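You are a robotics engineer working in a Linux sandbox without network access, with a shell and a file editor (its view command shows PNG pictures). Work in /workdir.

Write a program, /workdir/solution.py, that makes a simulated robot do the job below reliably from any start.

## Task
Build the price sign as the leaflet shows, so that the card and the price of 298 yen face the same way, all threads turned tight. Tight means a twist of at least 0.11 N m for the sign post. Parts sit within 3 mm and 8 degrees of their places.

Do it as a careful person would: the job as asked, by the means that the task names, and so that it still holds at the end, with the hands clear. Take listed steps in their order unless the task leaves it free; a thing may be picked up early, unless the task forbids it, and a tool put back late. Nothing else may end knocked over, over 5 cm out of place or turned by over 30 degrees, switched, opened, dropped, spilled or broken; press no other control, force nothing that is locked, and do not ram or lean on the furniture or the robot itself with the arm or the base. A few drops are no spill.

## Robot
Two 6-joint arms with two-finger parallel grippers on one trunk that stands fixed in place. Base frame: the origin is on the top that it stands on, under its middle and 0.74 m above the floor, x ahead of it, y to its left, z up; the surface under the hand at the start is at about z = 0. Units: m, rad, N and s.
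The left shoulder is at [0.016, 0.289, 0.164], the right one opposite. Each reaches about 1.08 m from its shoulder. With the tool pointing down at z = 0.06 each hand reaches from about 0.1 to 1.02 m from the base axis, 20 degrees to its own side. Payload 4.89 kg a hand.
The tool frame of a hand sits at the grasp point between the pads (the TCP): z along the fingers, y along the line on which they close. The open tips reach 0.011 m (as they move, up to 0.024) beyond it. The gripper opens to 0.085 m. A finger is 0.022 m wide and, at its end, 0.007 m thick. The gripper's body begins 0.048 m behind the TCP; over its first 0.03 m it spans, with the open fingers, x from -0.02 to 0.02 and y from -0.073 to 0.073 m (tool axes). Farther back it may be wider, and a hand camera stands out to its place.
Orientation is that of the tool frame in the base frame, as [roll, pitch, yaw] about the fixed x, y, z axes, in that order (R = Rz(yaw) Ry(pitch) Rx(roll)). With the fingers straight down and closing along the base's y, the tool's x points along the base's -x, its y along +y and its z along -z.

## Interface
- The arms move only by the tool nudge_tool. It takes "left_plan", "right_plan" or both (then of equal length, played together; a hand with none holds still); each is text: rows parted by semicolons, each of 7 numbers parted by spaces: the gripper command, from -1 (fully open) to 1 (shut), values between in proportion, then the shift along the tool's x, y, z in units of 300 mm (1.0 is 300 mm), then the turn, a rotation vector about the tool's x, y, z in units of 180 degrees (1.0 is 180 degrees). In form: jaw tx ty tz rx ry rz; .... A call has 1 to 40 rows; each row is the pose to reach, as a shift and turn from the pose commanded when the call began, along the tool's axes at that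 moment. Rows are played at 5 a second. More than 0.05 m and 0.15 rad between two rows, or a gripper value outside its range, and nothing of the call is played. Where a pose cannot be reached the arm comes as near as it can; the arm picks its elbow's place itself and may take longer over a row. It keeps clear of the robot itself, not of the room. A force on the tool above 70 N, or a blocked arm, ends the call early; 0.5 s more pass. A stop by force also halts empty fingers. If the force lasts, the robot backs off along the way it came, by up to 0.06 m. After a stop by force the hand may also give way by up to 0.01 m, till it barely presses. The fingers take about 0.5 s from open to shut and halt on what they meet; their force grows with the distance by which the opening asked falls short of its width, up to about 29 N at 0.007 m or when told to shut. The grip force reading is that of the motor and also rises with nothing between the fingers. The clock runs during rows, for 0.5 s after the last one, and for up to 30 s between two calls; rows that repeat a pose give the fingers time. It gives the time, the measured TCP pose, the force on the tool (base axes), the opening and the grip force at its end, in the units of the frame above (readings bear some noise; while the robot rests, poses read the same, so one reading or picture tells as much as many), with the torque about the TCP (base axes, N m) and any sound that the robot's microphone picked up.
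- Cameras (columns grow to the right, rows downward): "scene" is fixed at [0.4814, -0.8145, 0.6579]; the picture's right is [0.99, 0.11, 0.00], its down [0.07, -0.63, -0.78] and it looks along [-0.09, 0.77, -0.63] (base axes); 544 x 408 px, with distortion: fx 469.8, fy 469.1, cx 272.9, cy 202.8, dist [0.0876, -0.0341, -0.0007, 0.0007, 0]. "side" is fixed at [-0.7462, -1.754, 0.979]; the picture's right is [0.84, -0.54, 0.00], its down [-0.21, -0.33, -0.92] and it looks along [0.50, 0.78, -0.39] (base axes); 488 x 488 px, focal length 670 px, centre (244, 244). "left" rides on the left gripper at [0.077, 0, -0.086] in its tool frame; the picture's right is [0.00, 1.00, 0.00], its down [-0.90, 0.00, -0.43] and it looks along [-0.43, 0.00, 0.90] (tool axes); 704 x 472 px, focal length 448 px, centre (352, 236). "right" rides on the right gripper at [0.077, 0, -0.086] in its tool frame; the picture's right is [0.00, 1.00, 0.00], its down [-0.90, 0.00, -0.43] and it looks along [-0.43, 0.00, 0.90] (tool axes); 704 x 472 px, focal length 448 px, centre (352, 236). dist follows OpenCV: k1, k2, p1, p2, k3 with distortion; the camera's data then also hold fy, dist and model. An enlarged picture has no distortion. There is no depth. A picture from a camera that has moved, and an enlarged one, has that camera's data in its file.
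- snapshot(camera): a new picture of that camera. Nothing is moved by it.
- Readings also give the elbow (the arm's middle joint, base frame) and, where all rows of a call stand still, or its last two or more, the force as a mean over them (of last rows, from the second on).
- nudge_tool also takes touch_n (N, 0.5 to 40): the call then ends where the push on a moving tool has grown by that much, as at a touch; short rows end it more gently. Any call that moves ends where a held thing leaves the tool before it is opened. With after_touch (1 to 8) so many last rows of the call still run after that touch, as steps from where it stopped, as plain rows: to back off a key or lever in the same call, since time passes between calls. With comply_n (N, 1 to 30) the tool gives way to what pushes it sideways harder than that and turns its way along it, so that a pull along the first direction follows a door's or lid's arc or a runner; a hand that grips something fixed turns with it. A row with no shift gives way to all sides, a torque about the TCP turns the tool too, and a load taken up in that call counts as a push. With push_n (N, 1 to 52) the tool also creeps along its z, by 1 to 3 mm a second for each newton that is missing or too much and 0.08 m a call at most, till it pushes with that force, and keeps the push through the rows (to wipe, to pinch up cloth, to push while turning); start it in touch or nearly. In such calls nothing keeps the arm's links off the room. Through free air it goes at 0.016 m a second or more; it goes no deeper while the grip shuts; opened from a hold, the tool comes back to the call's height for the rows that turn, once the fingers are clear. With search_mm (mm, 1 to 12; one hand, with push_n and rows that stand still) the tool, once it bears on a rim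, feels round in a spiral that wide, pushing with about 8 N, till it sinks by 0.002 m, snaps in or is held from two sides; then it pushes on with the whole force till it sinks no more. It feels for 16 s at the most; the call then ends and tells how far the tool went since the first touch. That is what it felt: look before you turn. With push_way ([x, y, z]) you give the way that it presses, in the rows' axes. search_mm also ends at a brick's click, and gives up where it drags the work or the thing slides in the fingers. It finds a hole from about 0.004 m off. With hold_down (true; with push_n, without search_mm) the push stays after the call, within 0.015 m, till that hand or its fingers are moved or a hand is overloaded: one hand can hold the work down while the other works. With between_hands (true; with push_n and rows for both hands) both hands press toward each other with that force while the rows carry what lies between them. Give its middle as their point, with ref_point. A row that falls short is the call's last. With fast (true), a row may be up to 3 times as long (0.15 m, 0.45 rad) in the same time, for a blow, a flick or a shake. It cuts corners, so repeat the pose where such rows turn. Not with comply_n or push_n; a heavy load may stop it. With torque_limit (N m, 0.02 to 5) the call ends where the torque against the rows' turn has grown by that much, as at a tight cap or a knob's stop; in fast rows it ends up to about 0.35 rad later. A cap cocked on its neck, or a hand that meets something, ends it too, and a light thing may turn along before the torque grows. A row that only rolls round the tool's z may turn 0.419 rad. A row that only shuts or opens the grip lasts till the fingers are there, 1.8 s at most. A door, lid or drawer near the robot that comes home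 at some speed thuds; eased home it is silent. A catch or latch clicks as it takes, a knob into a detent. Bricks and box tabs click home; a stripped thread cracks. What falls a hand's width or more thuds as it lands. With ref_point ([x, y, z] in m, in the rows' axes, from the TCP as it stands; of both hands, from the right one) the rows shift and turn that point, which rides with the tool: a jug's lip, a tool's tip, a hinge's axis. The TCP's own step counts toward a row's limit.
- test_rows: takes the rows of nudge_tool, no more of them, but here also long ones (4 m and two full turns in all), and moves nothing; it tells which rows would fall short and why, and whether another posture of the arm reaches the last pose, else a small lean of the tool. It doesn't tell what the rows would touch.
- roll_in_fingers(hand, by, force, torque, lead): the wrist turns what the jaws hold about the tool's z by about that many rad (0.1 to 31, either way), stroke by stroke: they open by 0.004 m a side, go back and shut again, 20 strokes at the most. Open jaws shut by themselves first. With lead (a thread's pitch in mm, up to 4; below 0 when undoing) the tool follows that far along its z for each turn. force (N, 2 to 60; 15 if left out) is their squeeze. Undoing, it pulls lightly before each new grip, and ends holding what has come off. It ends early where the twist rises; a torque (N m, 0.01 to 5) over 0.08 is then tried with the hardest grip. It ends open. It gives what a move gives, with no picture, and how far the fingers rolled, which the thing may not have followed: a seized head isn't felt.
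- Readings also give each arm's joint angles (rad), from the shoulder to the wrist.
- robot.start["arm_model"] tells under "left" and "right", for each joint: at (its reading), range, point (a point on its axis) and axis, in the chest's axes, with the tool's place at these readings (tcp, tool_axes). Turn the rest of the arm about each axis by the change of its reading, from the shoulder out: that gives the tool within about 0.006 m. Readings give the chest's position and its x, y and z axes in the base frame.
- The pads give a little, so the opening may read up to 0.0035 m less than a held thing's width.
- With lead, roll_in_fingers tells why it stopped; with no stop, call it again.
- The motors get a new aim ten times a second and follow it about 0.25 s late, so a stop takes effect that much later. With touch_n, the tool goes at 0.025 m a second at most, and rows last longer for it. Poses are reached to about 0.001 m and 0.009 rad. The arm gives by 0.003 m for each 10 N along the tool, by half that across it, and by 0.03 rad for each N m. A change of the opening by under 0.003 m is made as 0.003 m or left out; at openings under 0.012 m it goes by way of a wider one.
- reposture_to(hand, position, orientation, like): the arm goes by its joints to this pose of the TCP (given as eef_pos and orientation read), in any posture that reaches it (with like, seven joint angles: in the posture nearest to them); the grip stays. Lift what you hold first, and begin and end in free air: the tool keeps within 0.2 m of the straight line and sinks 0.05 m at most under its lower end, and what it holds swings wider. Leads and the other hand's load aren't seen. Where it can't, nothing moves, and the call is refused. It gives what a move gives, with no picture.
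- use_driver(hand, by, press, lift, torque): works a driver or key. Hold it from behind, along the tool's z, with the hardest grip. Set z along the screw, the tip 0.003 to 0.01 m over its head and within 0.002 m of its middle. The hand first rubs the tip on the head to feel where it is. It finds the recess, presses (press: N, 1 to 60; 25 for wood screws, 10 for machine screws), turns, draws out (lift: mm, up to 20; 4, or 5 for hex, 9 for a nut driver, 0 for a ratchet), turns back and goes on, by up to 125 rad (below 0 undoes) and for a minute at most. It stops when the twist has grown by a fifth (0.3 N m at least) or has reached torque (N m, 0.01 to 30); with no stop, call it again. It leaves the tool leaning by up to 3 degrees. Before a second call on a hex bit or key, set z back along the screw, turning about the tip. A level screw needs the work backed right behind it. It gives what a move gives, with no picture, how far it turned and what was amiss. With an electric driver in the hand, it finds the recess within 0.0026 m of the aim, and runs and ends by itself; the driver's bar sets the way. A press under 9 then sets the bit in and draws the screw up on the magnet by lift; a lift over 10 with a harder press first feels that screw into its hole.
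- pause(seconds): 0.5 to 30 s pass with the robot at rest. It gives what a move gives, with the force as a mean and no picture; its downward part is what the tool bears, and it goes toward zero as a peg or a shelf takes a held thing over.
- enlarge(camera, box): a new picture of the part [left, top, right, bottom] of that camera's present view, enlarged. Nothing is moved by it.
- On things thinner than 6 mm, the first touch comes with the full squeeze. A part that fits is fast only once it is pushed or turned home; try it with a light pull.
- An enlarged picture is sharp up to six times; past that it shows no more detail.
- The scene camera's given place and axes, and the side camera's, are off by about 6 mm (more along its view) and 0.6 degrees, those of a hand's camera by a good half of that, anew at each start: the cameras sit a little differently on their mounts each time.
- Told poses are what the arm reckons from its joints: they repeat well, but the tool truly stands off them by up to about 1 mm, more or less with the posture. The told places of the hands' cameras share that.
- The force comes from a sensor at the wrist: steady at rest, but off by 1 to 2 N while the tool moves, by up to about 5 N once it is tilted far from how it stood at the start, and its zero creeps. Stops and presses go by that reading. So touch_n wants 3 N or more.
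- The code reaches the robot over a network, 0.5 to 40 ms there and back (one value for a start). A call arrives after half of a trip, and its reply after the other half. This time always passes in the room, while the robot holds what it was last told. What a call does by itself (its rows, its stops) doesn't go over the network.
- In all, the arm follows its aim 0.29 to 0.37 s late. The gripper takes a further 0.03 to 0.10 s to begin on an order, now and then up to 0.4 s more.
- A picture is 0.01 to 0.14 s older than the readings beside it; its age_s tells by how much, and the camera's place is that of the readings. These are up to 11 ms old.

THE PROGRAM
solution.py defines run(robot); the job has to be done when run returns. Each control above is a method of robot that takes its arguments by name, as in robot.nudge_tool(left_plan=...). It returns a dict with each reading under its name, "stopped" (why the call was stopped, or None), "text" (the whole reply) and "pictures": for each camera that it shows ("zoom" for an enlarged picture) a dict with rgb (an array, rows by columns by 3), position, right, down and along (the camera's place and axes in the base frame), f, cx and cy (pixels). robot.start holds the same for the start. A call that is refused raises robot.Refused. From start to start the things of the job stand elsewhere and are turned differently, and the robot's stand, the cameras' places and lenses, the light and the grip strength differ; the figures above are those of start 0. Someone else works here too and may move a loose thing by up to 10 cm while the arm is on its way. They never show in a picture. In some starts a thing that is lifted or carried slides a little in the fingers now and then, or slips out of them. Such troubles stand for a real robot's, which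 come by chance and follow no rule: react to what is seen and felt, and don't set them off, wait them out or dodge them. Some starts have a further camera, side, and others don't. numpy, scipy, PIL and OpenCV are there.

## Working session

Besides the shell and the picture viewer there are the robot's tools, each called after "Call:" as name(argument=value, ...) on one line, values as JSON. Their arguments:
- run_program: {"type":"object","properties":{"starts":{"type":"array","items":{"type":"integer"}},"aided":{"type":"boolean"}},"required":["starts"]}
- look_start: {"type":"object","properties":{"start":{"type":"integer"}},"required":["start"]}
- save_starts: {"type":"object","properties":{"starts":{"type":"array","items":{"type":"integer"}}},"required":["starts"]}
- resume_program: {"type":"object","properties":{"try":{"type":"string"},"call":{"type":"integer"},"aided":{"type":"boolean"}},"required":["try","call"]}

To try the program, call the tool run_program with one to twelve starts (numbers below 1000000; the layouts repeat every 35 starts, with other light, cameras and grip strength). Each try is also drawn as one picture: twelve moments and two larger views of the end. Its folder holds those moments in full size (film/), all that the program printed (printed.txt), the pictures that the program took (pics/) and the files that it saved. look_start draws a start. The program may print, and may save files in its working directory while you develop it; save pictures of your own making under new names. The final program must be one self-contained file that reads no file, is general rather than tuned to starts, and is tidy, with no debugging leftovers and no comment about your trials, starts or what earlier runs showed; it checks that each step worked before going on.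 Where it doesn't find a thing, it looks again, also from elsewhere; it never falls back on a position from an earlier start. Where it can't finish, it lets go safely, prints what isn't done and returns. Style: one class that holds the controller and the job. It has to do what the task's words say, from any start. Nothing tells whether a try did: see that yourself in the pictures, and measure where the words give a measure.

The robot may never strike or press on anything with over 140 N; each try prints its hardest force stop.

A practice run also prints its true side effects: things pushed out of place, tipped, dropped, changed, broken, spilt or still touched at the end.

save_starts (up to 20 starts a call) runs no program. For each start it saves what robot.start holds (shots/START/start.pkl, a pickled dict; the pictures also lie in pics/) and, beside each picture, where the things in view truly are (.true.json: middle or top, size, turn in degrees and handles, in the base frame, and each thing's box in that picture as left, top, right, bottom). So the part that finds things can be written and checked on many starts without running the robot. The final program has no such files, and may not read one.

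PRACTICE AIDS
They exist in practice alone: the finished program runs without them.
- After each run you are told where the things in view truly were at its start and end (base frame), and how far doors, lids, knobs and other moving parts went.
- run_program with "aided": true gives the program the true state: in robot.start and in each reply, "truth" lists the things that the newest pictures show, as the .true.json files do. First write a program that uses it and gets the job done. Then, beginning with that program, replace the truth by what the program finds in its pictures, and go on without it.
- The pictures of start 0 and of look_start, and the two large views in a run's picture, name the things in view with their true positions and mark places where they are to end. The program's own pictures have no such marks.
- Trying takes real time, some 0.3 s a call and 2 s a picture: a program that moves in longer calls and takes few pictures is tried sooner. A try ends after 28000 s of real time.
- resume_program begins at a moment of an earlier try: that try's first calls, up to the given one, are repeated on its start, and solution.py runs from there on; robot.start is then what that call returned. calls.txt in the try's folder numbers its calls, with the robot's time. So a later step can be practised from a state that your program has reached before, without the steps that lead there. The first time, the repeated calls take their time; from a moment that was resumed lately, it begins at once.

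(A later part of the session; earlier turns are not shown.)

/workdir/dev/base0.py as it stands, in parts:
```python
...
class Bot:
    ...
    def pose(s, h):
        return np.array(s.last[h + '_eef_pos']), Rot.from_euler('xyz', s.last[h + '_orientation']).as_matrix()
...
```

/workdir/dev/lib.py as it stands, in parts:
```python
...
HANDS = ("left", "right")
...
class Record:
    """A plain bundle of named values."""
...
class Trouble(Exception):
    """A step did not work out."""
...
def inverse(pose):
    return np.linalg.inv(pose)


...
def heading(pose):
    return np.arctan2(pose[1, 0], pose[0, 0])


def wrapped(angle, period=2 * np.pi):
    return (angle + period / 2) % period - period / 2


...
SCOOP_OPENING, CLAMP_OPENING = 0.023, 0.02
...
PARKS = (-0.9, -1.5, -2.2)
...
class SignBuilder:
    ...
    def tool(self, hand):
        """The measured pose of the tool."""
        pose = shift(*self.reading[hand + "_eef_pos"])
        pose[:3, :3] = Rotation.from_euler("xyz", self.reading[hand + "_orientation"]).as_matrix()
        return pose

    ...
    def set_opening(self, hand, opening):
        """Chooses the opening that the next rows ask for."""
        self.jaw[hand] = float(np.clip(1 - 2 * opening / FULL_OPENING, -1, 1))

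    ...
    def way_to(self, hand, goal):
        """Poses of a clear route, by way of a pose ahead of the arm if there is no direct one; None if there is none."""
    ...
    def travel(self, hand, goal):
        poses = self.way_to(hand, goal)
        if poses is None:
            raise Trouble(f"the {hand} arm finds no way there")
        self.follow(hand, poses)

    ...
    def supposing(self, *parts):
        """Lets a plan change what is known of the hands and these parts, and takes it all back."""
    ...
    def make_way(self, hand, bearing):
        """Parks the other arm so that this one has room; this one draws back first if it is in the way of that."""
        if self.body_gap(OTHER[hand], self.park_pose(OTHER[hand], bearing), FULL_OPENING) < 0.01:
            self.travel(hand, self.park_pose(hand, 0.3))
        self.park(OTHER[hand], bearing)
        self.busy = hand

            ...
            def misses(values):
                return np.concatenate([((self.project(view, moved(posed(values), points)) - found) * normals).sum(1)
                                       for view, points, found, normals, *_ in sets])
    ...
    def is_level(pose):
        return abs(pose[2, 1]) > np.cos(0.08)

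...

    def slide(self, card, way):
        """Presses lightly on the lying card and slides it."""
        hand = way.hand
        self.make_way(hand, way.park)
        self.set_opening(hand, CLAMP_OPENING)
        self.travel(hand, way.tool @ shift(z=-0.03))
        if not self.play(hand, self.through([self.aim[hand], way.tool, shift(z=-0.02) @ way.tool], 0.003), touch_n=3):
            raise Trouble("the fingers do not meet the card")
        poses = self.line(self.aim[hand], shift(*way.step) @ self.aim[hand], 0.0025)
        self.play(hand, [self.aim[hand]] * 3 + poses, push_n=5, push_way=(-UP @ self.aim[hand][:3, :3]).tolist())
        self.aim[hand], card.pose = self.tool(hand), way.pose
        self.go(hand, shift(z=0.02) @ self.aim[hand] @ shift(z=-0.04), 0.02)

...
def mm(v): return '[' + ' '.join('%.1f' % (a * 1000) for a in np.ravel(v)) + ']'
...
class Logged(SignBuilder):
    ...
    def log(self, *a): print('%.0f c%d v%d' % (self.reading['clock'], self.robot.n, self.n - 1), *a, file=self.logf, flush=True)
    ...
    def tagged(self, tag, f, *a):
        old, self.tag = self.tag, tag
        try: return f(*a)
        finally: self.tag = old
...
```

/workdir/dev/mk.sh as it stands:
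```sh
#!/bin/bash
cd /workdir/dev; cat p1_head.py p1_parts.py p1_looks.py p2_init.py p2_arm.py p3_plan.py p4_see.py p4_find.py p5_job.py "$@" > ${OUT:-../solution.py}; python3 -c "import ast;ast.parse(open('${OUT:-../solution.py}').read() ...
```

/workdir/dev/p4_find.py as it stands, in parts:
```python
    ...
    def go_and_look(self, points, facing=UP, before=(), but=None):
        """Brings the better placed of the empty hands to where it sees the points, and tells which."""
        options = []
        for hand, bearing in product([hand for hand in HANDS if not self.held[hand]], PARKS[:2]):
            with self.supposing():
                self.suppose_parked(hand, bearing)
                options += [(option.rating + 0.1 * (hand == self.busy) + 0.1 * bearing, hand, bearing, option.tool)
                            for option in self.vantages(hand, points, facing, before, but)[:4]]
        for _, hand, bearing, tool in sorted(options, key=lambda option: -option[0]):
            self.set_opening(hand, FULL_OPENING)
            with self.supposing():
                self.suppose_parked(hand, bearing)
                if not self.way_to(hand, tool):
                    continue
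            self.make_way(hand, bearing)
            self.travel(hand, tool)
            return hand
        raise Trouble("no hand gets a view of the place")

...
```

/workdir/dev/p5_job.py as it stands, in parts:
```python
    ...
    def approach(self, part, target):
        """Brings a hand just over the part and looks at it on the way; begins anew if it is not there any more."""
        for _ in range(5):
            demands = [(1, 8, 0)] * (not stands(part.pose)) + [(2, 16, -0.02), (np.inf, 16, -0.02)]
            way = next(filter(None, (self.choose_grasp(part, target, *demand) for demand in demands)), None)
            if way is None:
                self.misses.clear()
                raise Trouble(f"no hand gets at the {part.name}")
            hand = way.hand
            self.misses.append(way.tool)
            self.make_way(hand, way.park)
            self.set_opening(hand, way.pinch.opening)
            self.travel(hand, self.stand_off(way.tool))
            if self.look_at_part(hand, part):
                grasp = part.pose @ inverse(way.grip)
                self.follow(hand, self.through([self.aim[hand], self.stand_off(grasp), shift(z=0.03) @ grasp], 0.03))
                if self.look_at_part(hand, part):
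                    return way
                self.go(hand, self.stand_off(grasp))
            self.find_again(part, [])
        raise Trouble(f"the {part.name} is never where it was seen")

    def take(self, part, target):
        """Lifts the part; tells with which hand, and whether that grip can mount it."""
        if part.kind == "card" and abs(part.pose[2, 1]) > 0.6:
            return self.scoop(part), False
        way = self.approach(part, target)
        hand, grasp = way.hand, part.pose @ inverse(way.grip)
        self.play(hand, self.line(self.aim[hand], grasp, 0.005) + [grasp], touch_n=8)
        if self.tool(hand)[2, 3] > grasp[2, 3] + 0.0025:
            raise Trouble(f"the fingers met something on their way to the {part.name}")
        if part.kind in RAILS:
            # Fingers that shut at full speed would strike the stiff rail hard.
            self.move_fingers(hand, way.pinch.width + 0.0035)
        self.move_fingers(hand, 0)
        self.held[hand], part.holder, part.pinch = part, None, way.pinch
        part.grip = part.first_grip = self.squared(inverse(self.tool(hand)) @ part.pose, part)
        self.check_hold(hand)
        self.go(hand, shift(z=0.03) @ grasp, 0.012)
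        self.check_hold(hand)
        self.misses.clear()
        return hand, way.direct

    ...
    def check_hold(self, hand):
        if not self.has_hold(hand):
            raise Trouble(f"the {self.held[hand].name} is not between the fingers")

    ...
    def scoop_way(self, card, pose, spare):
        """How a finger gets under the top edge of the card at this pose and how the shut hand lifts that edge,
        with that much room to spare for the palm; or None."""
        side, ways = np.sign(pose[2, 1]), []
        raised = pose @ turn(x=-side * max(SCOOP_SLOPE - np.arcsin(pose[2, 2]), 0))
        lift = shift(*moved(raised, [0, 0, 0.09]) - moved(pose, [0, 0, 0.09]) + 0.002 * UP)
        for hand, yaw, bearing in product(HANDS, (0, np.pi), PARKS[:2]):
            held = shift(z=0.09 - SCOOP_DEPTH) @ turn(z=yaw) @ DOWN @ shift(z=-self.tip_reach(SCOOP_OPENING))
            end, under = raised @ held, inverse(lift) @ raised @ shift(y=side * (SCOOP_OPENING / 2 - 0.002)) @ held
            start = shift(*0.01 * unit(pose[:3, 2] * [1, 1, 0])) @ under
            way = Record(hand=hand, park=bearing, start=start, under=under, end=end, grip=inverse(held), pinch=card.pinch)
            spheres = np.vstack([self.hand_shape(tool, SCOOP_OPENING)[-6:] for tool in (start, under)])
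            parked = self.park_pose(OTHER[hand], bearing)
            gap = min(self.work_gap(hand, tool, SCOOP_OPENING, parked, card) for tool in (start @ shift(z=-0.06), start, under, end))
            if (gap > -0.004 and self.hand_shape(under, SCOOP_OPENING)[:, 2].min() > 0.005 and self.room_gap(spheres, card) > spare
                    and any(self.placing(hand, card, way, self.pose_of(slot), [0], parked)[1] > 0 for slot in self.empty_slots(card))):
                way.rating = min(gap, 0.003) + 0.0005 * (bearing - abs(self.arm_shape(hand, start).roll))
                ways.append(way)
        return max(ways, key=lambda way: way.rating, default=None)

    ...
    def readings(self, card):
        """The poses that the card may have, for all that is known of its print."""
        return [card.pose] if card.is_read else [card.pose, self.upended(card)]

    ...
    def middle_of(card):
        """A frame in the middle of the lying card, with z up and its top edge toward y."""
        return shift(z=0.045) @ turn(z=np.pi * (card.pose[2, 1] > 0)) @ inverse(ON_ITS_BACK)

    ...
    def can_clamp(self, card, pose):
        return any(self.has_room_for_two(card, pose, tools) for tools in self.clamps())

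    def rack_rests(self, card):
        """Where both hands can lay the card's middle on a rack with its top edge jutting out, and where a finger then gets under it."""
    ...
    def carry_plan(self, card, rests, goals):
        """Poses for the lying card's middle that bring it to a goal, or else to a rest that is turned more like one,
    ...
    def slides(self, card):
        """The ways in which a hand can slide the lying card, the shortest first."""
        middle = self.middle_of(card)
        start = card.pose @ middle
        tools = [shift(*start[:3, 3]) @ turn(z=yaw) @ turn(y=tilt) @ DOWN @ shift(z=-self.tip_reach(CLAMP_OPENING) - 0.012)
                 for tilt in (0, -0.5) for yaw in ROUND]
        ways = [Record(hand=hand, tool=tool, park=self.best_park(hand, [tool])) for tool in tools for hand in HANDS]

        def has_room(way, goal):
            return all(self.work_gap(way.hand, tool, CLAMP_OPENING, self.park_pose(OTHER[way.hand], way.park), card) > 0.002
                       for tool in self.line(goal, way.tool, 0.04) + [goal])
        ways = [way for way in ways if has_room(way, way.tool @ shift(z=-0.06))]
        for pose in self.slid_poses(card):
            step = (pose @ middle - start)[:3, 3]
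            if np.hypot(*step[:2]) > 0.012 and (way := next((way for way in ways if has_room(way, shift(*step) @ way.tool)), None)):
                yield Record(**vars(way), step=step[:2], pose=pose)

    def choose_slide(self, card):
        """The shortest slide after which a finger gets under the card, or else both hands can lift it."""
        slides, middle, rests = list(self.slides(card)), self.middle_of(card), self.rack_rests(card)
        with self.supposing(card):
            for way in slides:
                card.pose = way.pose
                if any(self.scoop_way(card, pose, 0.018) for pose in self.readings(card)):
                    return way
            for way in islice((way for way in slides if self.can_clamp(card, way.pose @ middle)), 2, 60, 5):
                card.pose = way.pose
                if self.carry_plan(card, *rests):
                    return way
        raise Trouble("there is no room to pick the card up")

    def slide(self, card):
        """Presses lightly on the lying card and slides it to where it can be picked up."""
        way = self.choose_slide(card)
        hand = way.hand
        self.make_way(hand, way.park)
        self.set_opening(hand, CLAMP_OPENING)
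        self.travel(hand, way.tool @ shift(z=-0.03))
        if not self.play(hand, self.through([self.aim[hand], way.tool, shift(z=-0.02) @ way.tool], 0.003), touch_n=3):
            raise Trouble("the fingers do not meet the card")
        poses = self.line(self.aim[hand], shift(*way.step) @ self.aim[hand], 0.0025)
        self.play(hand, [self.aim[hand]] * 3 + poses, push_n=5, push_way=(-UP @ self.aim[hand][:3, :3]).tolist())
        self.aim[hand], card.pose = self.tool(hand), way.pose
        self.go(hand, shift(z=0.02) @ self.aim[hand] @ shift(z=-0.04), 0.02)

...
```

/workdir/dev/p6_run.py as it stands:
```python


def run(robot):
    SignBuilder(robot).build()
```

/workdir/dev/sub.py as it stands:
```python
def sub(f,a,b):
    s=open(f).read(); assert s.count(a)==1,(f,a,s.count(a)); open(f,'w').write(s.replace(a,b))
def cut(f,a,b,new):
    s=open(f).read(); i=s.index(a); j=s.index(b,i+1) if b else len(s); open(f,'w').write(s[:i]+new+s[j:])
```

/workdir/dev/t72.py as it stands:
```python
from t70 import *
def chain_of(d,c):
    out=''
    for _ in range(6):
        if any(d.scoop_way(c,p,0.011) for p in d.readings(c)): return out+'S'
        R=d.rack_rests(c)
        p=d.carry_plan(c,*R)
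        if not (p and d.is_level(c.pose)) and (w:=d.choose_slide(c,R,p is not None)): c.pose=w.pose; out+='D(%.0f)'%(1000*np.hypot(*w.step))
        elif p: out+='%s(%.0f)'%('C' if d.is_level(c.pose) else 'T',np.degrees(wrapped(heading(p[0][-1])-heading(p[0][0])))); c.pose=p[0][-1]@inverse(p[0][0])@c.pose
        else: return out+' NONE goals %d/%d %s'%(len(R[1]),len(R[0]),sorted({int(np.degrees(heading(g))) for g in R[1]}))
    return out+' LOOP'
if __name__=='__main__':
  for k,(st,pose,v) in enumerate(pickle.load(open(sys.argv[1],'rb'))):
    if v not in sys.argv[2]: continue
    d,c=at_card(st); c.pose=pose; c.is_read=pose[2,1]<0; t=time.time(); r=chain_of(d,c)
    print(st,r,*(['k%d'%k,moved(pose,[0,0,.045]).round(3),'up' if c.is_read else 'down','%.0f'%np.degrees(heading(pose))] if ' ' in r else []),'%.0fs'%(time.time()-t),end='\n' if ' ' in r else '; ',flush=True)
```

```bash
cd /workdir/dev; python3 - <<'E'
from sub import *
f='p5_job.py'
cut(f,'    def choose_slide(self, card):','    def slide(self, card):','''    def choose_slide(self, card):
        """The shortest slide after which a finger gets under the card, or else both hands can lift it. Slides that climb
        come last, since they may push along what the card leans on."""
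        slides, middle, rests = list(self.slides(card)), self.middle_of(card), self.rack_rests(card)
        with self.supposing(card):
            for climbs in (False, True):
                ways = [way for way in slides if way.climbs == climbs]
                for way in ways:
                    card.pose = way.pose
                    if any(self.scoop_way(card, pose, 0.018) for pose in self.readings(card)):
                        return way
                # Two hands hold the card best where it lies level.
                ways.sort(key=lambda way: abs(way.pose[2, 1]) < np.cos(0.08))
                for way in islice((way for way in ways if self.can_clamp(card, way.pose @ middle)), 2, 60, 5):
                    card.pose = way.pose
                    if self.carry_plan(card, *rests):
                        return way
        raise Trouble("there is no room to pick the card up")

''')
sub(f,'step=step[:2], pose=pose)','step=step[:2], climbs=step[2] > 0.003, pose=pose)')
sub(f,'''            way = Record(hand=hand, park=bearing, start=start,''','''            if sum(np.allclose(under[:3, 3], miss[:3, 3], atol=0.007) for miss in self.misses) > 1:
                continue
            way = Record(hand=hand, park=bearing, start=start,''')
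sub(f,'''        hand = way.hand
        self.make_way(hand, way.park)
        self.set_opening(hand, SCOOP_OPENING)
''','''        hand = way.hand
        self.misses.append(way.under)
        self.make_way(hand, way.park)
        self.set_opening(hand, SCOOP_OPENING)
''')
sub(f,'''        self.check_hold(hand)
        return hand

''','''        self.check_hold(hand)
        self.misses.clear()
        return hand

''')
f='p4_find.py'
sub(f,'''        options = []
        for hand, bearing in product([hand for hand in HANDS if not self.held[hand]], PARKS[:2]):''','''        options, hands = [], [hand for hand in HANDS if not self.held[hand]]
        for hand, bearing in product(hands, PARKS[:2]):''')
sub(f,'''                if not self.way_to(hand, tool):
                    continue
            self.make_way(hand, bearing)
            self.travel(hand, tool)
            return hand
''','''                if hand not in hands or not self.way_to(hand, tool):
                    continue
            self.make_way(hand, bearing)
            try:
                self.travel(hand, tool)
                return hand
            except Trouble as trouble:
                print(f"look: {trouble}")
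                hands.remove(hand)
''')
sub('t72.py','''        p=d.carry_plan(c,*R)
        if not (p and d.is_level(c.pose)) and (w:=d.choose_slide(c,R,p is not None)): c.pose=w.pose; out+='D(%.0f)'%(1000*np.hypot(*w.step))
        elif p: out+='%s(%.0f)'%('C' if d.is_level(c.pose) else 'T',np.degrees(wrapped(heading(p[0][-1])-heading(p[0][0])))); c.pose=p[0][-1]@inverse(p[0][0])@c.pose
        else: return''','''        if p:=d.carry_plan(c,*R):
            out+='C(%.0f)'%np.degrees(wrapped(heading(p[0][-1])-heading(p[0][0]))); c.pose=p[0][-1]@inverse(p[0][0])@c.pose; continue
        try: w=d.choose_slide(c); c.pose=w.pose; out+='DU'[int(w.climbs)]+'(%.0f)'%(1000*np.hypot(*w.step))
        except Trouble: return''')
sub('x_card.py','''    def slide(self, card, way):
        self.log('SLIDE', way.hand, mm(way.step), 'tilt %.2f' % way.tool[2, 2])
        self.tagged('slide', super().slide, card, way);''','''    def choose_slide(self, card):
        t = time.process_time(); way = super().choose_slide(card)
        self.log('SLIDE', way.hand, mm(way.step), 'tilt %.2f' % way.tool[2, 2], '%.0fs' % (time.process_time() - t)); return way
    def slide(self, card):
        self.tagged('slide', super().slide, card);''')
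E
OUT=lib.py ./mk.sh x_log.py; cat dry.py | head -40; (timeout 75 python3 t72.py f0.pkl X > g0.txt 2>&1 &) ; timeout 75 python3 dry.py 0 3 2>&1 | tail -5; cat g0.txt; ./mk.sh p6_run.py; python3 tidy.py; mkdir -p bak/v5; cp p*.py bak/v5; cp ../solution.py bak/final5.py
```

```text
"""Kinematic dry run of the planner on the saved layouts."""
import sys,time,pickle,os; sys.path[:0]=['/workdir/dev']
from lib import *
import lib
from truth import things
FOOT=pickle.load(open('/workdir/dev/foot.pkl','rb'))
class Dry(SignBuilder):
    def __init__(s,st):
        s.st=st; s.reading=pickle.load(open(f'/workdir/shots/{st}/start.pkl','rb'))
        s.aim={h:SignBuilder.tool(s,h) for h in HANDS}; s.tool=lambda h:s.aim[h]
        super().__init__(Record(start=s.reading,Refused=KeyError)); s.t=0; s.notes=[]; lib.print=lambda m:"is built" in m or s.notes.append("!"+m); s.swing=0
    def opening(s,h): return s.held[h].pinch.width if s.held[h] else (1-s.jaw[h])/2*FULL_OPENING
    def play(s,h,poses,**o):
        s.t+=len(poses)*0.2+0.6; s.aim[h]=poses[-1]
        if s.held[h]: s.held[h].pose=s.aim[h]@s.held[h].grip
    def lower(s,h,goal,f): s.play(h,[shift(z=0.004*(s.held[h].kind=='post' and abs(goal[2,3]-0.01)<1e-4))@goal@inverse(s.held[h].grip)]); return 0
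    def picture(s,h,window=None): return s.view_from(h,s.aim[h],s.aim[OTHER[h]],0.085)
    def look_at_part(s,*a): return True
    confirm=straighten=read=sits=seek=look_at_part
    def run_down(s,h,p): p.is_snug=True
    def on_card(s,view,goal,*a): return goal
    def look_at_load(s,v,h):
        p=s.held[h]
        if s.swing and p.kind in RAILS and not hasattr(p,'swung'): P=shift(z=0.016); p.grip=p.grip@P@turn(y=s.swing)@inverse(P); p.swung=1; p.pose=s.aim[h]@p.grip
        return p.kind not in (*RAILS,'card')
    def locate_with_load(s,v,h,f,r): return Record(share=1.0*(f[2]==0),pose=h.pose)
    def find_load(s,*a): s.sided=True; return Record(share=0)
    def second_look(s,h,*a):
        s.sided=False; super().second_look(h,*a)
        if not s.sided: s.notes.append('noside '+s.held[h].name)
    def mean_twist(s,*a): s.tw=getattr(s,'tw',0)+0.3; return s.tw
    def sleeve_grip(s,post):
        h,b,tool=super().sleeve_grip(post); g=min(s.work_gap(h,s.about(post,-a)@tool,0.045,s.park_pose(OTHER[h],b),post) for a in (0,0.3,0.6))
        if g<0.003: s.notes.append('sleeve %.3f'%g)
        return h,b,tool
    def survey(s):
        for h in HANDS: s.aim[h]=s.park_pose(h,-0.9)
        L=[t for t in map(true_thing,things(s.st)) if t]; T={t.name:t for t in L}
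        s.sign=s.add('foot',FOOT.get(s.st,flat(0.33,0.03,0,-np.pi/2))); s.headroom=0.12
        rack=s.add('tile rack',T['tile 8'].pose@shift(z=-0.006)); cr=s.add('card rack',T['card'].pose@shift(z=-0.006))
3 ok cpu 35 tile 8:rB0; tile yen:rB12 ASIDE; tile yen:rB0; flag:lB0
0 D(70)C(10)S 15s; 4 D(40)S 7s; 4 D(80)C(18)S 12s; unused []
attrs never read set()
2156 lines; longest 137 over 140: 0 over 120: 95
[]
```

Call:
run_program(starts=[455,456,457,458,459,460,461,462,463,464])

```text
start 455: the program ran to its end; ended at 907 s after 363 calls; force stops 0; side effects: none; picture: runs/062_start455/film.png
truly, at the start (base frame, m): spacer tube middle [0.399, -0.116, 0.026], turned -67.0 degrees; red end cap middle [0.259, -0.307, 0.013], turned 79.0 degrees; spacer tube middle [0.276, -0.398, 0.026], turned -49.0 degrees; red end cap middle [0.441, -0.404, 0.013], turned 87.0 degrees; black price rail middle [0.102, 0.205, 0.011], turned -38.0 degrees; red card rail middle [0.159, -0.022, 0.011], turned -102.0 degrees; yen tile middle [0.288, 0.361, 0.034], turned -102.0 degrees; eight tile middle [0.267, 0.263, 0.034], turned -102.0 degrees; two tile middle [0.257, 0.214, 0.034], turned -102.0 degrees; nine tile middle [0.246, 0.165, 0.034], turned -102.0 degrees; croquette card middle [0.494, 0.186, 0.051], turned -94.0 degrees; orange offer flag middle [0.199, -0.269, 0.033], turned -168.0 degrees; sign post middle [0.376, -0.266, 0.088], turned 77.0 degrees; sign post middle [0.357, -0.343, 0.088], turned 77.0 degrees; price sign leaflet middle [0.603, -0.205, 0.133], turned -94.0 degrees; card rack middle [0.495, 0.186, 0.01], turned -94.0 degrees
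truly, at the end (base frame, m): spacer tube middle [0.309, 0.065, 0.098], turned -68.0 degrees; red end cap middle [0.31, 0.066, 0.159], turned 139.0 degrees; spacer tube middle [0.31, -0.144, 0.098], turned 13.0 degrees; red end cap middle [0.309, -0.145, 0.159], turned -154.0 degrees; black price rail middle [0.31, -0.04, 0.061], turned -90.0 degrees; red card rail middle [0.31, -0.04, 0.135], turned -90.0 degrees; yen tile middle [0.31, -0.105, 0.084], turned -90.0 degrees; eight tile middle [0.309, -0.061, 0.084], turned -90.0 degrees; two tile middle [0.31, 0.025, 0.084], turned -90.0 degrees; nine tile middle [0.309, -0.018, 0.084], turned -90.0 degrees; croquette card middle [0.31, -0.04, 0.175], turned -90.0 degrees; orange offer flag middle [0.31, -0.039, 0.241], turned 90.0 degrees; sign post middle [0.309, 0.066, 0.086], turned 136.0 degrees; sign post middle [0.309, -0.144, 0.086], turned 121.0 degrees; tasting cup middle [0.294, -0.83, 0.025], turned 90.0 degrees; tasting cup middle [0.376, -0.83, 0.025], turned 90.0 degrees
The sign is built.

start 456: the program ran to its end; ended at 1189 s after 461 calls; force stops 0; side effects: none; picture: runs/062_start456/film.png
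truly, at the start (base frame, m): spacer tube middle [0.141, -0.2, 0.026], turned -151.0 degrees; red end cap middle [0.122, 0.128, 0.013], turned 9.0 degrees; spacer tube middle [0.187, 0.076, 0.026], turned -74.0 degrees; red end cap middle [0.38, -0.367, 0.013], turned -15.0 degrees; black price rail middle [0.016, 0.214, 0.011], turned 72.0 degrees; red card rail middle [0.207, -0.197, 0.011], turned -89.0 degrees; yen tile middle [0.27, 0.527, 0.034], turned -102.0 degrees; eight tile middle [0.249, 0.429, 0.034], turned -102.0 degrees; two tile middle [0.238, 0.381, 0.034], turned -102.0 degrees; nine tile middle [0.228, 0.332, 0.034], turned -102.0 degrees; croquette card middle [0.502, 0.392, 0.051], turned -92.0 degrees; orange offer flag middle [0.349, -0.306, 0.033], turned 156.0 degrees; sign post middle [0.34, -0.088, 0.088], turned 83.0 degrees; sign post middle [0.33, -0.167, 0.088], turned 83.0 degrees; price sign leaflet middle [0.531, -0.1, 0.133], turned -88.0 degrees; card rack middle [0.503, 0.392, 0.01], turned -92.0 degrees
truly, at the end (base frame, m): spacer tube middle [0.309, 0.005, 0.098], turned 179.0 degrees; red end cap middle [0.309, 0.215, 0.159], turned -21.0 degrees; spacer tube middle [0.31, 0.215, 0.098], turned -74.0 degrees; red end cap middle [0.31, 0.005, 0.159], turned 105.0 degrees; black price rail middle [0.31, 0.11, 0.061], turned -90.0 degrees; red card rail middle [0.309, 0.11, 0.135], turned -90.0 degrees; eight tile middle [0.31, 0.089, 0.084], turned -89.0 degrees; two tile middle [0.309, 0.175, 0.084], turned -90.0 degrees; nine tile middle [0.31, 0.132, 0.084], turned -90.0 degrees; croquette card middle [0.309, 0.11, 0.175], turned -90.0 degrees; orange offer flag middle [0.31, 0.11, 0.241], turned -90.0 degrees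; sign post middle [0.309, 0.215, 0.086], turned 103.0 degrees; sign post middle [0.31, 0.005, 0.086], turned 120.0 degrees; tasting cup middle [0.294, -0.68, 0.025], turned 90.0 degrees; tasting cup middle [0.376, -0.68, 0.025], turned 90.0 degrees; clay teapot middle [0.143, -0.807, 0.032], turned 0.0 degrees
black rail: the black rail sits too far askew in the fingers
The sign is built.

start 457: the program ran to its end; ended at 961 s after 378 calls; force stops 0; side effects: none; picture: runs/062_start457/film.png
truly, at the start (base frame, m): spacer tube middle [0.254, 0.071, 0.026], turned -137.0 degrees; red end cap middle [0.149, -0.272, 0.013], turned 55.0 degrees; spacer tube middle [0.254, -0.061, 0.026], turned -138.0 degrees; red end cap middle [0.478, -0.349, 0.013], turned 105.0 degrees; black price rail middle [0.157, 0.187, 0.011], turned 86.0 degrees; red card rail middle [0.139, -0.096, 0.011], turned -120.0 degrees; yen tile middle [0.319, 0.503, 0.034], turned -84.0 degrees; eight tile middle [0.329, 0.404, 0.034], turned -84.0 degrees; two tile middle [0.334, 0.354, 0.034], turned -84.0 degrees; nine tile middle [0.339, 0.304, 0.034], turned -84.0 degrees; croquette card middle [0.468, 0.393, 0.051], turned -53.0 degrees; orange offer flag middle [0.278, -0.109, 0.033], turned -180.0 degrees; sign post middle [0.471, -0.046, 0.088], turned 86.0 degrees; sign post middle [0.465, -0.126, 0.088], turned 86.0 degrees; price sign leaflet middle [0.639, -0.073, 0.133], turned -84.0 degrees; peg block middle [0.468, -0.086, 0.012], turned -94.0 degrees
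truly, at the end (base frame, m): spacer tube middle [0.359, 0.216, 0.098], turned -167.0 degrees; red end cap middle [0.359, 0.216, 0.159], turned 55.0 degrees; spacer tube middle [0.36, 0.006, 0.098], turned -137.0 degrees; red end cap middle [0.36, 0.006, 0.159], turned 74.0 degrees; black price rail middle [0.359, 0.111, 0.061], turned 90.0 degrees; red card rail middle [0.359, 0.111, 0.135], turned -90.0 degrees; yen tile middle [0.36, 0.047, 0.084], turned -90.0 degrees; eight tile middle [0.359, 0.089, 0.084], turned -90.0 degrees; two tile middle [0.359, 0.176, 0.084], turned -90.0 degrees; nine tile middle [0.359, 0.132, 0.084], turned -90.0 degrees; croquette card middle [0.36, 0.112, 0.175], turned -89.0 degrees; orange offer flag middle [0.36, 0.111, 0.241], turned 90.0 degrees; sign post middle [0.359, 0.216, 0.086], turned 120.0 degrees; sign post middle [0.36, 0.006, 0.086], turned 90.0 degrees; tasting cup middle [0.344, -0.68, 0.025], turned 90.0 degrees; clay teapot middle [0.193, -0.807, 0.032], turned 0.0 degrees
The sign is built.

start 458: the program ran to its end; ended at 1104 s after 417 calls; force stops 0; side effects: none; picture: runs/062_start458/film.png
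truly, at the start (base frame, m): spacer tube middle [0.116, -0.267, 0.026], turned -95.0 degrees; red end cap middle [0.295, -0.352, 0.013], turned -152.0 degrees; spacer tube middle [0.266, -0.266, 0.026], turned -77.0 degrees; red end cap middle [0.318, -0.274, 0.013], turned -94.0 degrees; black price rail middle [0.176, -0.096, 0.011], turned -105.0 degrees; red card rail middle [0.266, -0.118, 0.011], turned -95.0 degrees; yen tile middle [0.236, 0.382, 0.034], turned -95.0 degrees; eight tile middle [0.228, 0.282, 0.034], turned -95.0 degrees; two tile middle [0.224, 0.233, 0.034], turned -95.0 degrees; nine tile middle [0.22, 0.183, 0.034], turned -95.0 degrees; croquette card middle [0.385, 0.273, 0.051], turned -122.0 degrees; orange offer flag middle [0.201, -0.287, 0.033], turned -91.0 degrees; sign post middle [0.383, -0.208, 0.088], turned 90.0 degrees; sign post middle [0.383, -0.288, 0.088], turned 90.0 degrees; price sign leaflet middle [0.614, -0.112, 0.133], turned -92.0 degrees; peg block middle [0.383, -0.248, 0.012], turned -90.0 degrees
truly, at the end (base frame, m): spacer tube middle [0.359, -0.094, 0.098], turned -66.0 degrees; red end cap middle [0.359, -0.095, 0.159], turned -33.0 degrees; spacer tube middle [0.36, 0.116, 0.098], turned -77.0 degrees; red end cap middle [0.36, 0.115, 0.159], turned -6.0 degrees; black price rail middle [0.359, 0.011, 0.061], turned -90.0 degrees; red card rail middle [0.359, 0.01, 0.135], turned -90.0 degrees; yen tile middle [0.359, -0.053, 0.084], turned -90.0 degrees; eight tile middle [0.359, -0.01, 0.084], turned -90.0 degrees; two tile middle [0.36, 0.075, 0.084], turned -90.0 degrees; nine tile middle [0.359, 0.032, 0.084], turned -91.0 degrees; croquette card middle [0.359, 0.011, 0.175], turned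 -90.0 degrees; orange offer flag middle [0.36, 0.01, 0.241], turned -90.0 degrees; sign post middle [0.36, 0.115, 0.086], turned 120.0 degrees; sign post middle [0.359, -0.095, 0.086], turned 147.0 degrees; tasting cup middle [0.344, -0.78, 0.025], turned 90.0 degrees; tasting cup middle [0.262, -0.78, 0.025], turned 90.0 degrees
post: the left arm did not get there (stopped in row 6 (left hand): the held thing left the tool; the commanded pose is now the measured one)
tile 8: the right arm did not get there (stopped in row 9 (right hand): the held thing left the tool; the commanded pose is now the measured one)
The sign is built.

start 459: the program ran to its end; ended at 1033 s after 386 calls; force stops 0; side effects: none; picture: runs/062_start459/film.png
truly, at the start (base frame, m): spacer tube middle [0.15, -0.054, 0.026], turned -14.0 degrees; red end cap middle [0.304, -0.169, 0.013], turned -166.0 degrees; spacer tube middle [0.355, -0.321, 0.026], turned 109.0 degrees; red end cap middle [0.46, 0.009, 0.013], turned -157.0 degrees; black price rail middle [0.099, 0.203, 0.011], turned 32.0 degrees; red card rail middle [0.249, -0.024, 0.011], turned -92.0 degrees; yen tile middle [0.233, 0.542, 0.034], turned -75.0 degrees; eight tile middle [0.259, 0.445, 0.034], turned -75.0 degrees; two tile middle [0.273, 0.397, 0.034], turned -75.0 degrees; nine tile middle [0.286, 0.349, 0.034], turned -75.0 degrees; croquette card middle [0.431, 0.412, 0.051], turned -123.0 degrees; orange offer flag middle [0.327, -0.112, 0.033], turned -37.0 degrees; sign post middle [0.442, -0.126, 0.088], turned 92.0 degrees; sign post middle [0.444, -0.206, 0.088], turned 92.0 degrees; price sign leaflet middle [0.62, -0.037, 0.133], turned -98.0 degrees; peg block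 middle [0.443, -0.166, 0.012], turned -88.0 degrees
truly, at the end (base frame, m): spacer tube middle [0.36, 0.214, 0.098], turned -15.0 degrees; red end cap middle [0.358, 0.004, 0.159], turned -166.0 degrees; spacer tube middle [0.358, 0.004, 0.098], turned 77.0 degrees; red end cap middle [0.36, 0.214, 0.159], turned 172.0 degrees; black price rail middle [0.359, 0.109, 0.061], turned 89.0 degrees; red card rail middle [0.359, 0.109, 0.135], turned -91.0 degrees; yen tile middle [0.358, 0.045, 0.084], turned -91.0 degrees; eight tile middle [0.359, 0.087, 0.084], turned -90.0 degrees; two tile middle [0.359, 0.173, 0.084], turned -91.0 degrees; nine tile middle [0.359, 0.13, 0.084], turned -91.0 degrees; croquette card middle [0.359, 0.109, 0.175], turned -91.0 degrees; orange offer flag middle [0.359, 0.108, 0.241], turned 89.0 degrees; sign post middle [0.36, 0.214, 0.086], turned 120.0 degrees; sign post middle [0.358, 0.004, 0.086], turned 123.0 degrees; tasting cup middle [0.344, -0.68, 0.025], turned 90.0 degrees; clay teapot middle [0.193, -0.807, 0.032], turned 0.0 degrees
post: the left arm did not get there (stopped in row 23 (left hand): the held thing left the tool; the commanded pose is now the measured one)
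The sign is built.

start 460: the program ran to its end; ended at 898 s after 356 calls; force stops 0; side effects: none; picture: runs/062_start460/film.png
truly, at the start (base frame, m): spacer tube middle [0.505, -0.38, 0.026], turned 22.0 degrees; red end cap middle [0.498, -0.083, 0.013], turned 99.0 degrees; spacer tube middle [0.433, -0.386, 0.026], turned -163.0 degrees; red end cap middle [0.466, -0.237, 0.013], turned -168.0 degrees; black price rail middle [0.194, 0.495, 0.011], turned 108.0 degrees; red card rail middle [0.19, -0.031, 0.011], turned 52.0 degrees; yen tile middle [0.315, 0.487, 0.034], turned -82.0 degrees; eight tile middle [0.328, 0.388, 0.034], turned -82.0 degrees; two tile middle [0.335, 0.338, 0.034], turned -82.0 degrees; nine tile middle [0.341, 0.289, 0.034], turned -82.0 degrees; croquette card middle [0.541, 0.297, 0.051], turned -83.0 degrees; orange offer flag middle [0.132, -0.178, 0.033], turned 10.0 degrees; sign post middle [0.379, -0.073, 0.088], turned 88.0 degrees; sign post middle [0.376, -0.153, 0.088], turned 88.0 degrees; price sign leaflet middle [0.632, -0.066, 0.133], turned -88.0 degrees; card rack middle [0.542, 0.298, 0.01], turned -83.0 degrees
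truly, at the end (base frame, m): spacer tube middle [0.36, 0.005, 0.098], turned 22.0 degrees; red end cap middle [0.36, 0.215, 0.159], turned 10.0 degrees; spacer tube middle [0.36, 0.215, 0.098], turned -163.0 degrees; red end cap middle [0.36, 0.005, 0.159], turned 163.0 degrees; black price rail middle [0.359, 0.111, 0.061], turned -90.0 degrees; red card rail middle [0.36, 0.11, 0.135], turned 90.0 degrees; yen tile middle [0.359, 0.046, 0.084], turned -90.0 degrees; eight tile middle [0.359, 0.089, 0.084], turned -90.0 degrees; two tile middle [0.359, 0.176, 0.084], turned -90.0 degrees; nine tile middle [0.359, 0.133, 0.084], turned -89.0 degrees; croquette card middle [0.36, 0.11, 0.175], turned -90.0 degrees; orange offer flag middle [0.36, 0.11, 0.241], turned 90.0 degrees; sign post middle [0.359, 0.215, 0.086], turned 120.0 degrees; sign post middle [0.36, 0.005, 0.086], turned 129.0 degrees; tasting cup middle [0.344, -0.68, 0.025], turned 90.0 degrees; clay teapot middle [0.193, -0.807, 0.032], turned 0.0 degrees
The sign is built.

start 461: the program ran to its end; ended at 1164 s after 462 calls; force stops 0; side effects: none; picture: runs/062_start461/film.png
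truly, at the start (base frame, m): spacer tube middle [0.306, -0.256, 0.026], turned 98.0 degrees; red end cap middle [0.439, -0.278, 0.013], turned -179.0 degrees; spacer tube middle [0.371, -0.331, 0.026], turned -123.0 degrees; red end cap middle [0.294, -0.094, 0.013], turned -112.0 degrees; black price rail middle [0.241, 0.335, 0.011], turned -87.0 degrees; red card rail middle [0.445, 0.189, 0.011], turned -86.0 degrees; yen tile middle [0.35, 0.526, 0.034], turned -92.0 degrees; eight tile middle [0.346, 0.426, 0.034], turned -92.0 degrees; two tile middle [0.344, 0.376, 0.034], turned -92.0 degrees; nine tile middle [0.342, 0.326, 0.034], turned -92.0 degrees; croquette card middle [0.436, 0.429, 0.051], turned -87.0 degrees; orange offer flag middle [0.294, -0.323, 0.033], turned -50.0 degrees; sign post middle [0.414, -0.134, 0.088], turned 114.0 degrees; sign post middle [0.446, -0.207, 0.088], turned 114.0 degrees; price sign leaflet middle [0.639, -0.103, 0.133], turned -87.0 degrees; peg block middle [0.43, -0.171, 0.012], turned -66.0 degrees
truly, at the end (base frame, m): spacer tube middle [0.36, 0.215, 0.098], turned 31.0 degrees; red end cap middle [0.359, 0.005, 0.159], turned -29.0 degrees; spacer tube middle [0.36, 0.005, 0.098], turned 82.0 degrees; red end cap middle [0.36, 0.215, 0.159], turned -52.0 degrees; black price rail middle [0.36, 0.11, 0.061], turned -90.0 degrees; red card rail middle [0.36, 0.11, 0.135], turned -90.0 degrees; yen tile middle [0.36, 0.046, 0.084], turned -90.0 degrees; eight tile middle [0.36, 0.089, 0.084], turned -90.0 degrees; two tile middle [0.36, 0.174, 0.084], turned -90.0 degrees; nine tile middle [0.361, 0.131, 0.084], turned -90.0 degrees; croquette card middle [0.36, 0.111, 0.175], turned -90.0 degrees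; orange offer flag middle [0.36, 0.111, 0.241], turned 90.0 degrees; sign post middle [0.36, 0.215, 0.086], turned 151.0 degrees; sign post middle [0.36, 0.005, 0.086], turned 126.0 degrees; tasting cup middle [0.344, -0.68, 0.025], turned 90.0 degrees; clay teapot middle [0.193, -0.807, 0.032], turned 0.0 degrees
black rail: the right arm did not get there (stopped in row 13 (right hand): the held thing left the tool; the commanded pose is now the measured one)
tube: the left arm did not get there (stopped in row 7 (left hand): the held thing left the tool; the commanded pose is now the measured one)
tube: the left arm did not get there (stopped in row 19 (left hand): the held thing left the tool; the commanded pose is now the measured one)
The sign is built.

start 462: the program ran to its end; ended at 1026 s after 406 calls; force stops 0; side effects: none; picture: runs/062_start462/film.png
truly, at the start (base frame, m): spacer tube middle [0.363, -0.202, 0.026], turned -61.0 degrees; red end cap middle [0.451, -0.024, 0.013], turned 47.0 degrees; spacer tube middle [0.129, -0.288, 0.026], turned -130.0 degrees; red end cap middle [0.321, -0.277, 0.013], turned -124.0 degrees; black price rail middle [0.196, 0.087, 0.011], turned -108.0 degrees; red card rail middle [0.266, -0.103, 0.011], turned -176.0 degrees; yen tile middle [0.289, 0.55, 0.034], turned -80.0 degrees; eight tile middle [0.306, 0.451, 0.034], turned -80.0 degrees; two tile middle [0.315, 0.402, 0.034], turned -80.0 degrees; nine tile middle [0.324, 0.353, 0.034], turned -80.0 degrees; croquette card middle [0.471, 0.398, 0.051], turned -61.0 degrees; orange offer flag middle [0.393, -0.278, 0.033], turned 18.0 degrees; sign post middle [0.433, -0.124, 0.088], turned 95.0 degrees; sign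 post middle [0.44, -0.204, 0.088], turned 95.0 degrees; price sign leaflet middle [0.628, -0.065, 0.133], turned -94.0 degrees; peg block middle [0.437, -0.164, 0.012], turned -85.0 degrees
truly, at the end (base frame, m): spacer tube middle [0.358, 0.215, 0.098], turned -60.0 degrees; red end cap middle [0.357, 0.215, 0.159], turned 107.0 degrees; spacer tube middle [0.359, 0.005, 0.098], turned -130.0 degrees; red end cap middle [0.359, 0.005, 0.159], turned -35.0 degrees; black price rail middle [0.359, 0.11, 0.061], turned -90.0 degrees; red card rail middle [0.359, 0.11, 0.135], turned -90.0 degrees; yen tile middle [0.359, 0.045, 0.084], turned -90.0 degrees; eight tile middle [0.359, 0.089, 0.084], turned -90.0 degrees; two tile middle [0.358, 0.174, 0.084], turned -89.0 degrees; nine tile middle [0.359, 0.132, 0.084], turned -90.0 degrees; croquette card middle [0.358, 0.11, 0.175], turned -90.0 degrees; orange offer flag middle [0.358, 0.108, 0.241], turned 90.0 degrees; sign post middle [0.357, 0.215, 0.086], turned 154.0 degrees; sign post middle [0.359, 0.005, 0.086], turned 122.0 degrees; tasting cup middle [0.344, -0.68, 0.025], turned 90.0 degrees; clay teapot middle [0.193, -0.807, 0.032], turned 0.0 degrees
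The sign is built.

start 463: the program ran to its end; ended at 974 s after 403 calls; force stops 0; side effects: none; picture: runs/062_start463/film.png
truly, at the start (base frame, m): spacer tube middle [0.158, -0.006, 0.026], turned -173.0 degrees; red end cap middle [0.407, -0.383, 0.013], turned -31.0 degrees; spacer tube middle [0.241, -0.074, 0.026], turned 1.0 degrees; red end cap middle [0.313, -0.376, 0.013], turned 92.0 degrees; black price rail middle [0.16, 0.229, 0.011], turned -125.0 degrees; red card rail middle [0.117, -0.236, 0.011], turned 110.0 degrees; yen tile middle [0.3, 0.394, 0.034], turned -82.0 degrees; eight tile middle [0.314, 0.295, 0.034], turned -82.0 degrees; two tile middle [0.321, 0.245, 0.034], turned -82.0 degrees; nine tile middle [0.328, 0.196, 0.034], turned -82.0 degrees; croquette card middle [0.491, 0.17, 0.051], turned -70.0 degrees; orange offer flag middle [0.239, -0.293, 0.033], turned -149.0 degrees; sign post middle [0.382, -0.213, 0.088], turned 104.0 degrees; sign post middle [0.401, -0.291, 0.088], turned 104.0 degrees; price sign leaflet middle [0.623, -0.175, 0.133], turned -81.0 degrees; peg block middle [0.391, -0.252, 0.012], turned -76.0 degrees
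truly, at the end (base frame, m): spacer tube middle [0.36, -0.095, 0.098], turned -172.0 degrees; red end cap middle [0.36, -0.094, 0.159], turned -61.0 degrees; spacer tube middle [0.359, 0.116, 0.098], turned 1.0 degrees; red end cap middle [0.359, 0.116, 0.159], turned 62.0 degrees; black price rail middle [0.359, 0.011, 0.061], turned -90.0 degrees; red card rail middle [0.359, 0.01, 0.135], turned 90.0 degrees; yen tile middle [0.36, -0.054, 0.084], turned -90.0 degrees; eight tile middle [0.359, -0.01, 0.084], turned -90.0 degrees; two tile middle [0.359, 0.075, 0.084], turned -90.0 degrees; nine tile middle [0.36, 0.033, 0.084], turned -90.0 degrees; croquette card middle [0.359, 0.01, 0.175], turned -90.0 degrees; orange offer flag middle [0.358, 0.012, 0.241], turned -89.0 degrees; sign post middle [0.359, 0.115, 0.086], turned 104.0 degrees; sign post middle [0.36, -0.095, 0.086], turned 90.0 degrees; tasting cup middle [0.344, -0.78, 0.025], turned 90.0 degrees; tasting cup middle [0.262, -0.78, 0.025], turned 90.0 degrees
The sign is built.

start 464: the program ran to its end; ended at 922 s after 375 calls; force stops 0; side effects: none; picture: runs/062_start464/film.png
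truly, at the start (base frame, m): spacer tube middle [0.202, -0.014, 0.026], turned 139.0 degrees; red end cap middle [0.315, -0.358, 0.013], turned 141.0 degrees; spacer tube middle [0.192, 0.098, 0.026], turned 144.0 degrees; red end cap middle [0.252, -0.319, 0.013], turned 135.0 degrees; black price rail middle [0.163, 0.254, 0.011], turned 74.0 degrees; red card rail middle [0.27, -0.062, 0.011], turned -88.0 degrees; yen tile middle [0.302, 0.479, 0.034], turned -83.0 degrees; eight tile middle [0.314, 0.38, 0.034], turned -83.0 degrees; two tile middle [0.321, 0.33, 0.034], turned -83.0 degrees; nine tile middle [0.327, 0.28, 0.034], turned -83.0 degrees; croquette card middle [0.517, 0.216, 0.051], turned -124.0 degrees; orange offer flag middle [0.368, -0.391, 0.033], turned -65.0 degrees; sign post middle [0.394, -0.176, 0.088], turned 71.0 degrees; sign post middle [0.368, -0.251, 0.088], turned 71.0 degrees; price sign leaflet middle [0.586, -0.178, 0.133], turned -94.0 degrees; card rack middle [0.518, 0.216, 0.01], turned -124.0 degrees
truly, at the end (base frame, m): spacer tube middle [0.36, -0.045, 0.098], turned 137.0 degrees; red end cap middle [0.36, -0.045, 0.159], turned 110.0 degrees; spacer tube middle [0.36, 0.165, 0.098], turned 137.0 degrees; red end cap middle [0.36, 0.165, 0.159], turned 106.0 degrees; black price rail middle [0.36, 0.061, 0.061], turned 90.0 degrees; red card rail middle [0.36, 0.06, 0.135], turned -90.0 degrees; yen tile middle [0.36, -0.004, 0.084], turned -90.0 degrees; eight tile middle [0.36, 0.039, 0.084], turned -90.0 degrees; two tile middle [0.36, 0.125, 0.084], turned -90.0 degrees; nine tile middle [0.36, 0.082, 0.084], turned -90.0 degrees; croquette card middle [0.36, 0.06, 0.175], turned -90.0 degrees; orange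 offer flag middle [0.36, 0.06, 0.241], turned 90.0 degrees; sign post middle [0.36, 0.165, 0.086], turned 90.0 degrees; sign post middle [0.36, -0.045, 0.086], turned 121.0 degrees; tasting cup middle [0.344, -0.73, 0.025], turned 90.0 degrees; tasting cup middle [0.262, -0.73, 0.025], turned 90.0 degrees
The sign is built.
```

View /workdir/runs/062_start456/film.png

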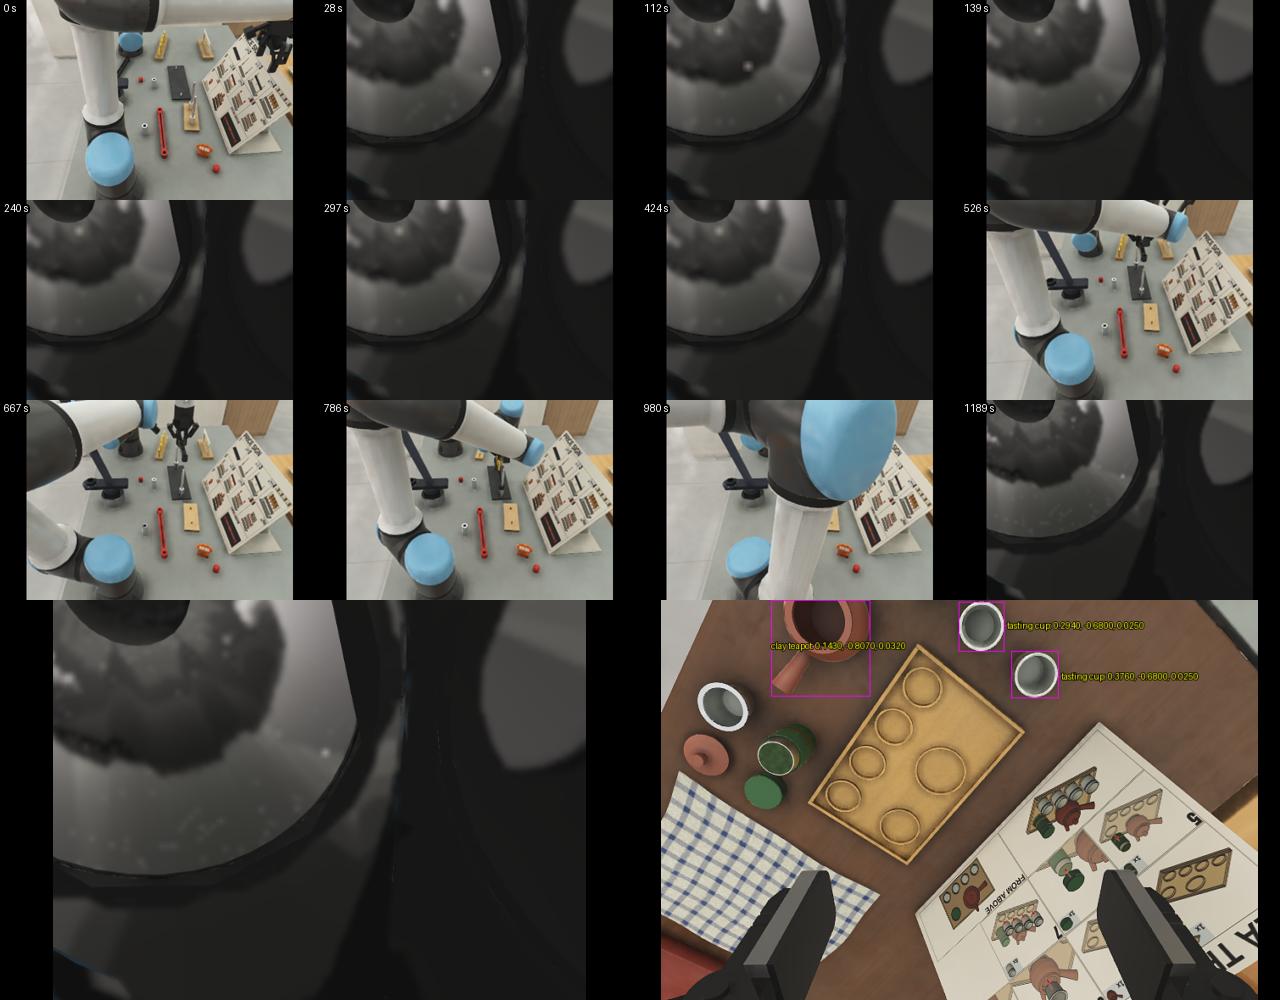

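```bash
cd /workdir; ls runs/062_start456/pics | grep png | wc -l; ls runs/062_start456/pics | grep png | tail -50 | tr '\n' ' '; tail -3 runs/062_start456/calls.txt; cat dev/x_twist.py dev/x_peek.py; cmp solution.py dev/bak/final5.py && echo same
```

```text
105
301_right.png 308_right.png 310_right.png 312_right.png 318_right.png 325_right.png 329_left.png 331_left.png 336_left.png 344_left.png 346_left.png 348_left.png 353_left.png 360_left.png 363_left.png 365_left.png 370_left.png 377_left.png 379_left.png 382_left.png 384_left.png 390_left.png 392_left.png 394_zoom.png 397_left.png 399_left.png 406_left.png 408_left.png 410_left.png 413_right.png 421_left.png 424_left.png 426_left.png 432_left.png 439_left.png 442_right.png 444_right.png 449_right.png 456_right.png 460_left.png 462_left.png 467_left.png 470_right.png 478_left.png 483_right.png 485_right.png 490_right.png 498_right.png 499_right.png 501_right.png 459 1181.8 s nudge_tool
460 1181.8 s snapshot
461 1188.8 s nudge_tool


def run(robot):
    b = SignBuilder(robot)
    h = min(HANDS, key=b.opening)
    def truth():
        t = robot.snapshot(camera=h).get('truth') or []
        t = [x for x in t if x['name'] == 'sign post']
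        return min(t, key=lambda x: np.linalg.norm(np.array(x['centre'][:2]) - b.tool(h)[:2, 3]))
    t = truth(); post = Record(pose=shift(*t['centre'][:2], 0.01))
    print(h, 'opening', b.opening(h), 'post', t['centre'], t['yaw'])
    b.reading = robot.pause(seconds=1); held = b.mean_twist(h, post, 3); f = b.force(h)
    b.move_fingers(h, 0.045); b.reading = robot.pause(seconds=1); zero = b.mean_twist(h, post, 5)
    print('twist at the end of tightening %.3f' % (held - zero), 'force', (f - b.force(h)).round(1), 'yaw after opening', truth()['yaw'])
    base = b.about(post, 0.15) @ b.aim[h]
    b.play(h, b.line(b.aim[h], base, 0.005) + [base]); b.move_fingers(h, 0); out = []
    for a in np.arange(1, 11) * 0.02:
        b.play(h, [b.about(post, -a) @ base] * 3); w = b.mean_twist(h, post, 2) - zero
        out.append('%.2f/%.1f' % (w, truth()['yaw']))
        if w > 0.3: break
    print('twist/yaw on turning further:', ' '.join(out))
    b.move_fingers(h, 0.045)


def run(robot):
    import pickle
    seen = {}
    for h in HANDS:
        r = robot.snapshot(camera=h)
        cv2.imwrite(f'peek_{h}.png', np.asarray(r['pictures'][h]['rgb'])[:, :, ::-1].astype(np.uint8))
        for t in r.get('truth') or []:
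            seen[t['name'], tuple(t['centre'])] = t
    pickle.dump(list(seen.values()), open('peek.pkl', 'wb'))
    for t in seen.values():
        if 'cup' not in t['name'] and 'teapot' not in t['name']: print(t['name'], t['centre'], t['yaw'], 'tilt', t['tilt'])
same
```

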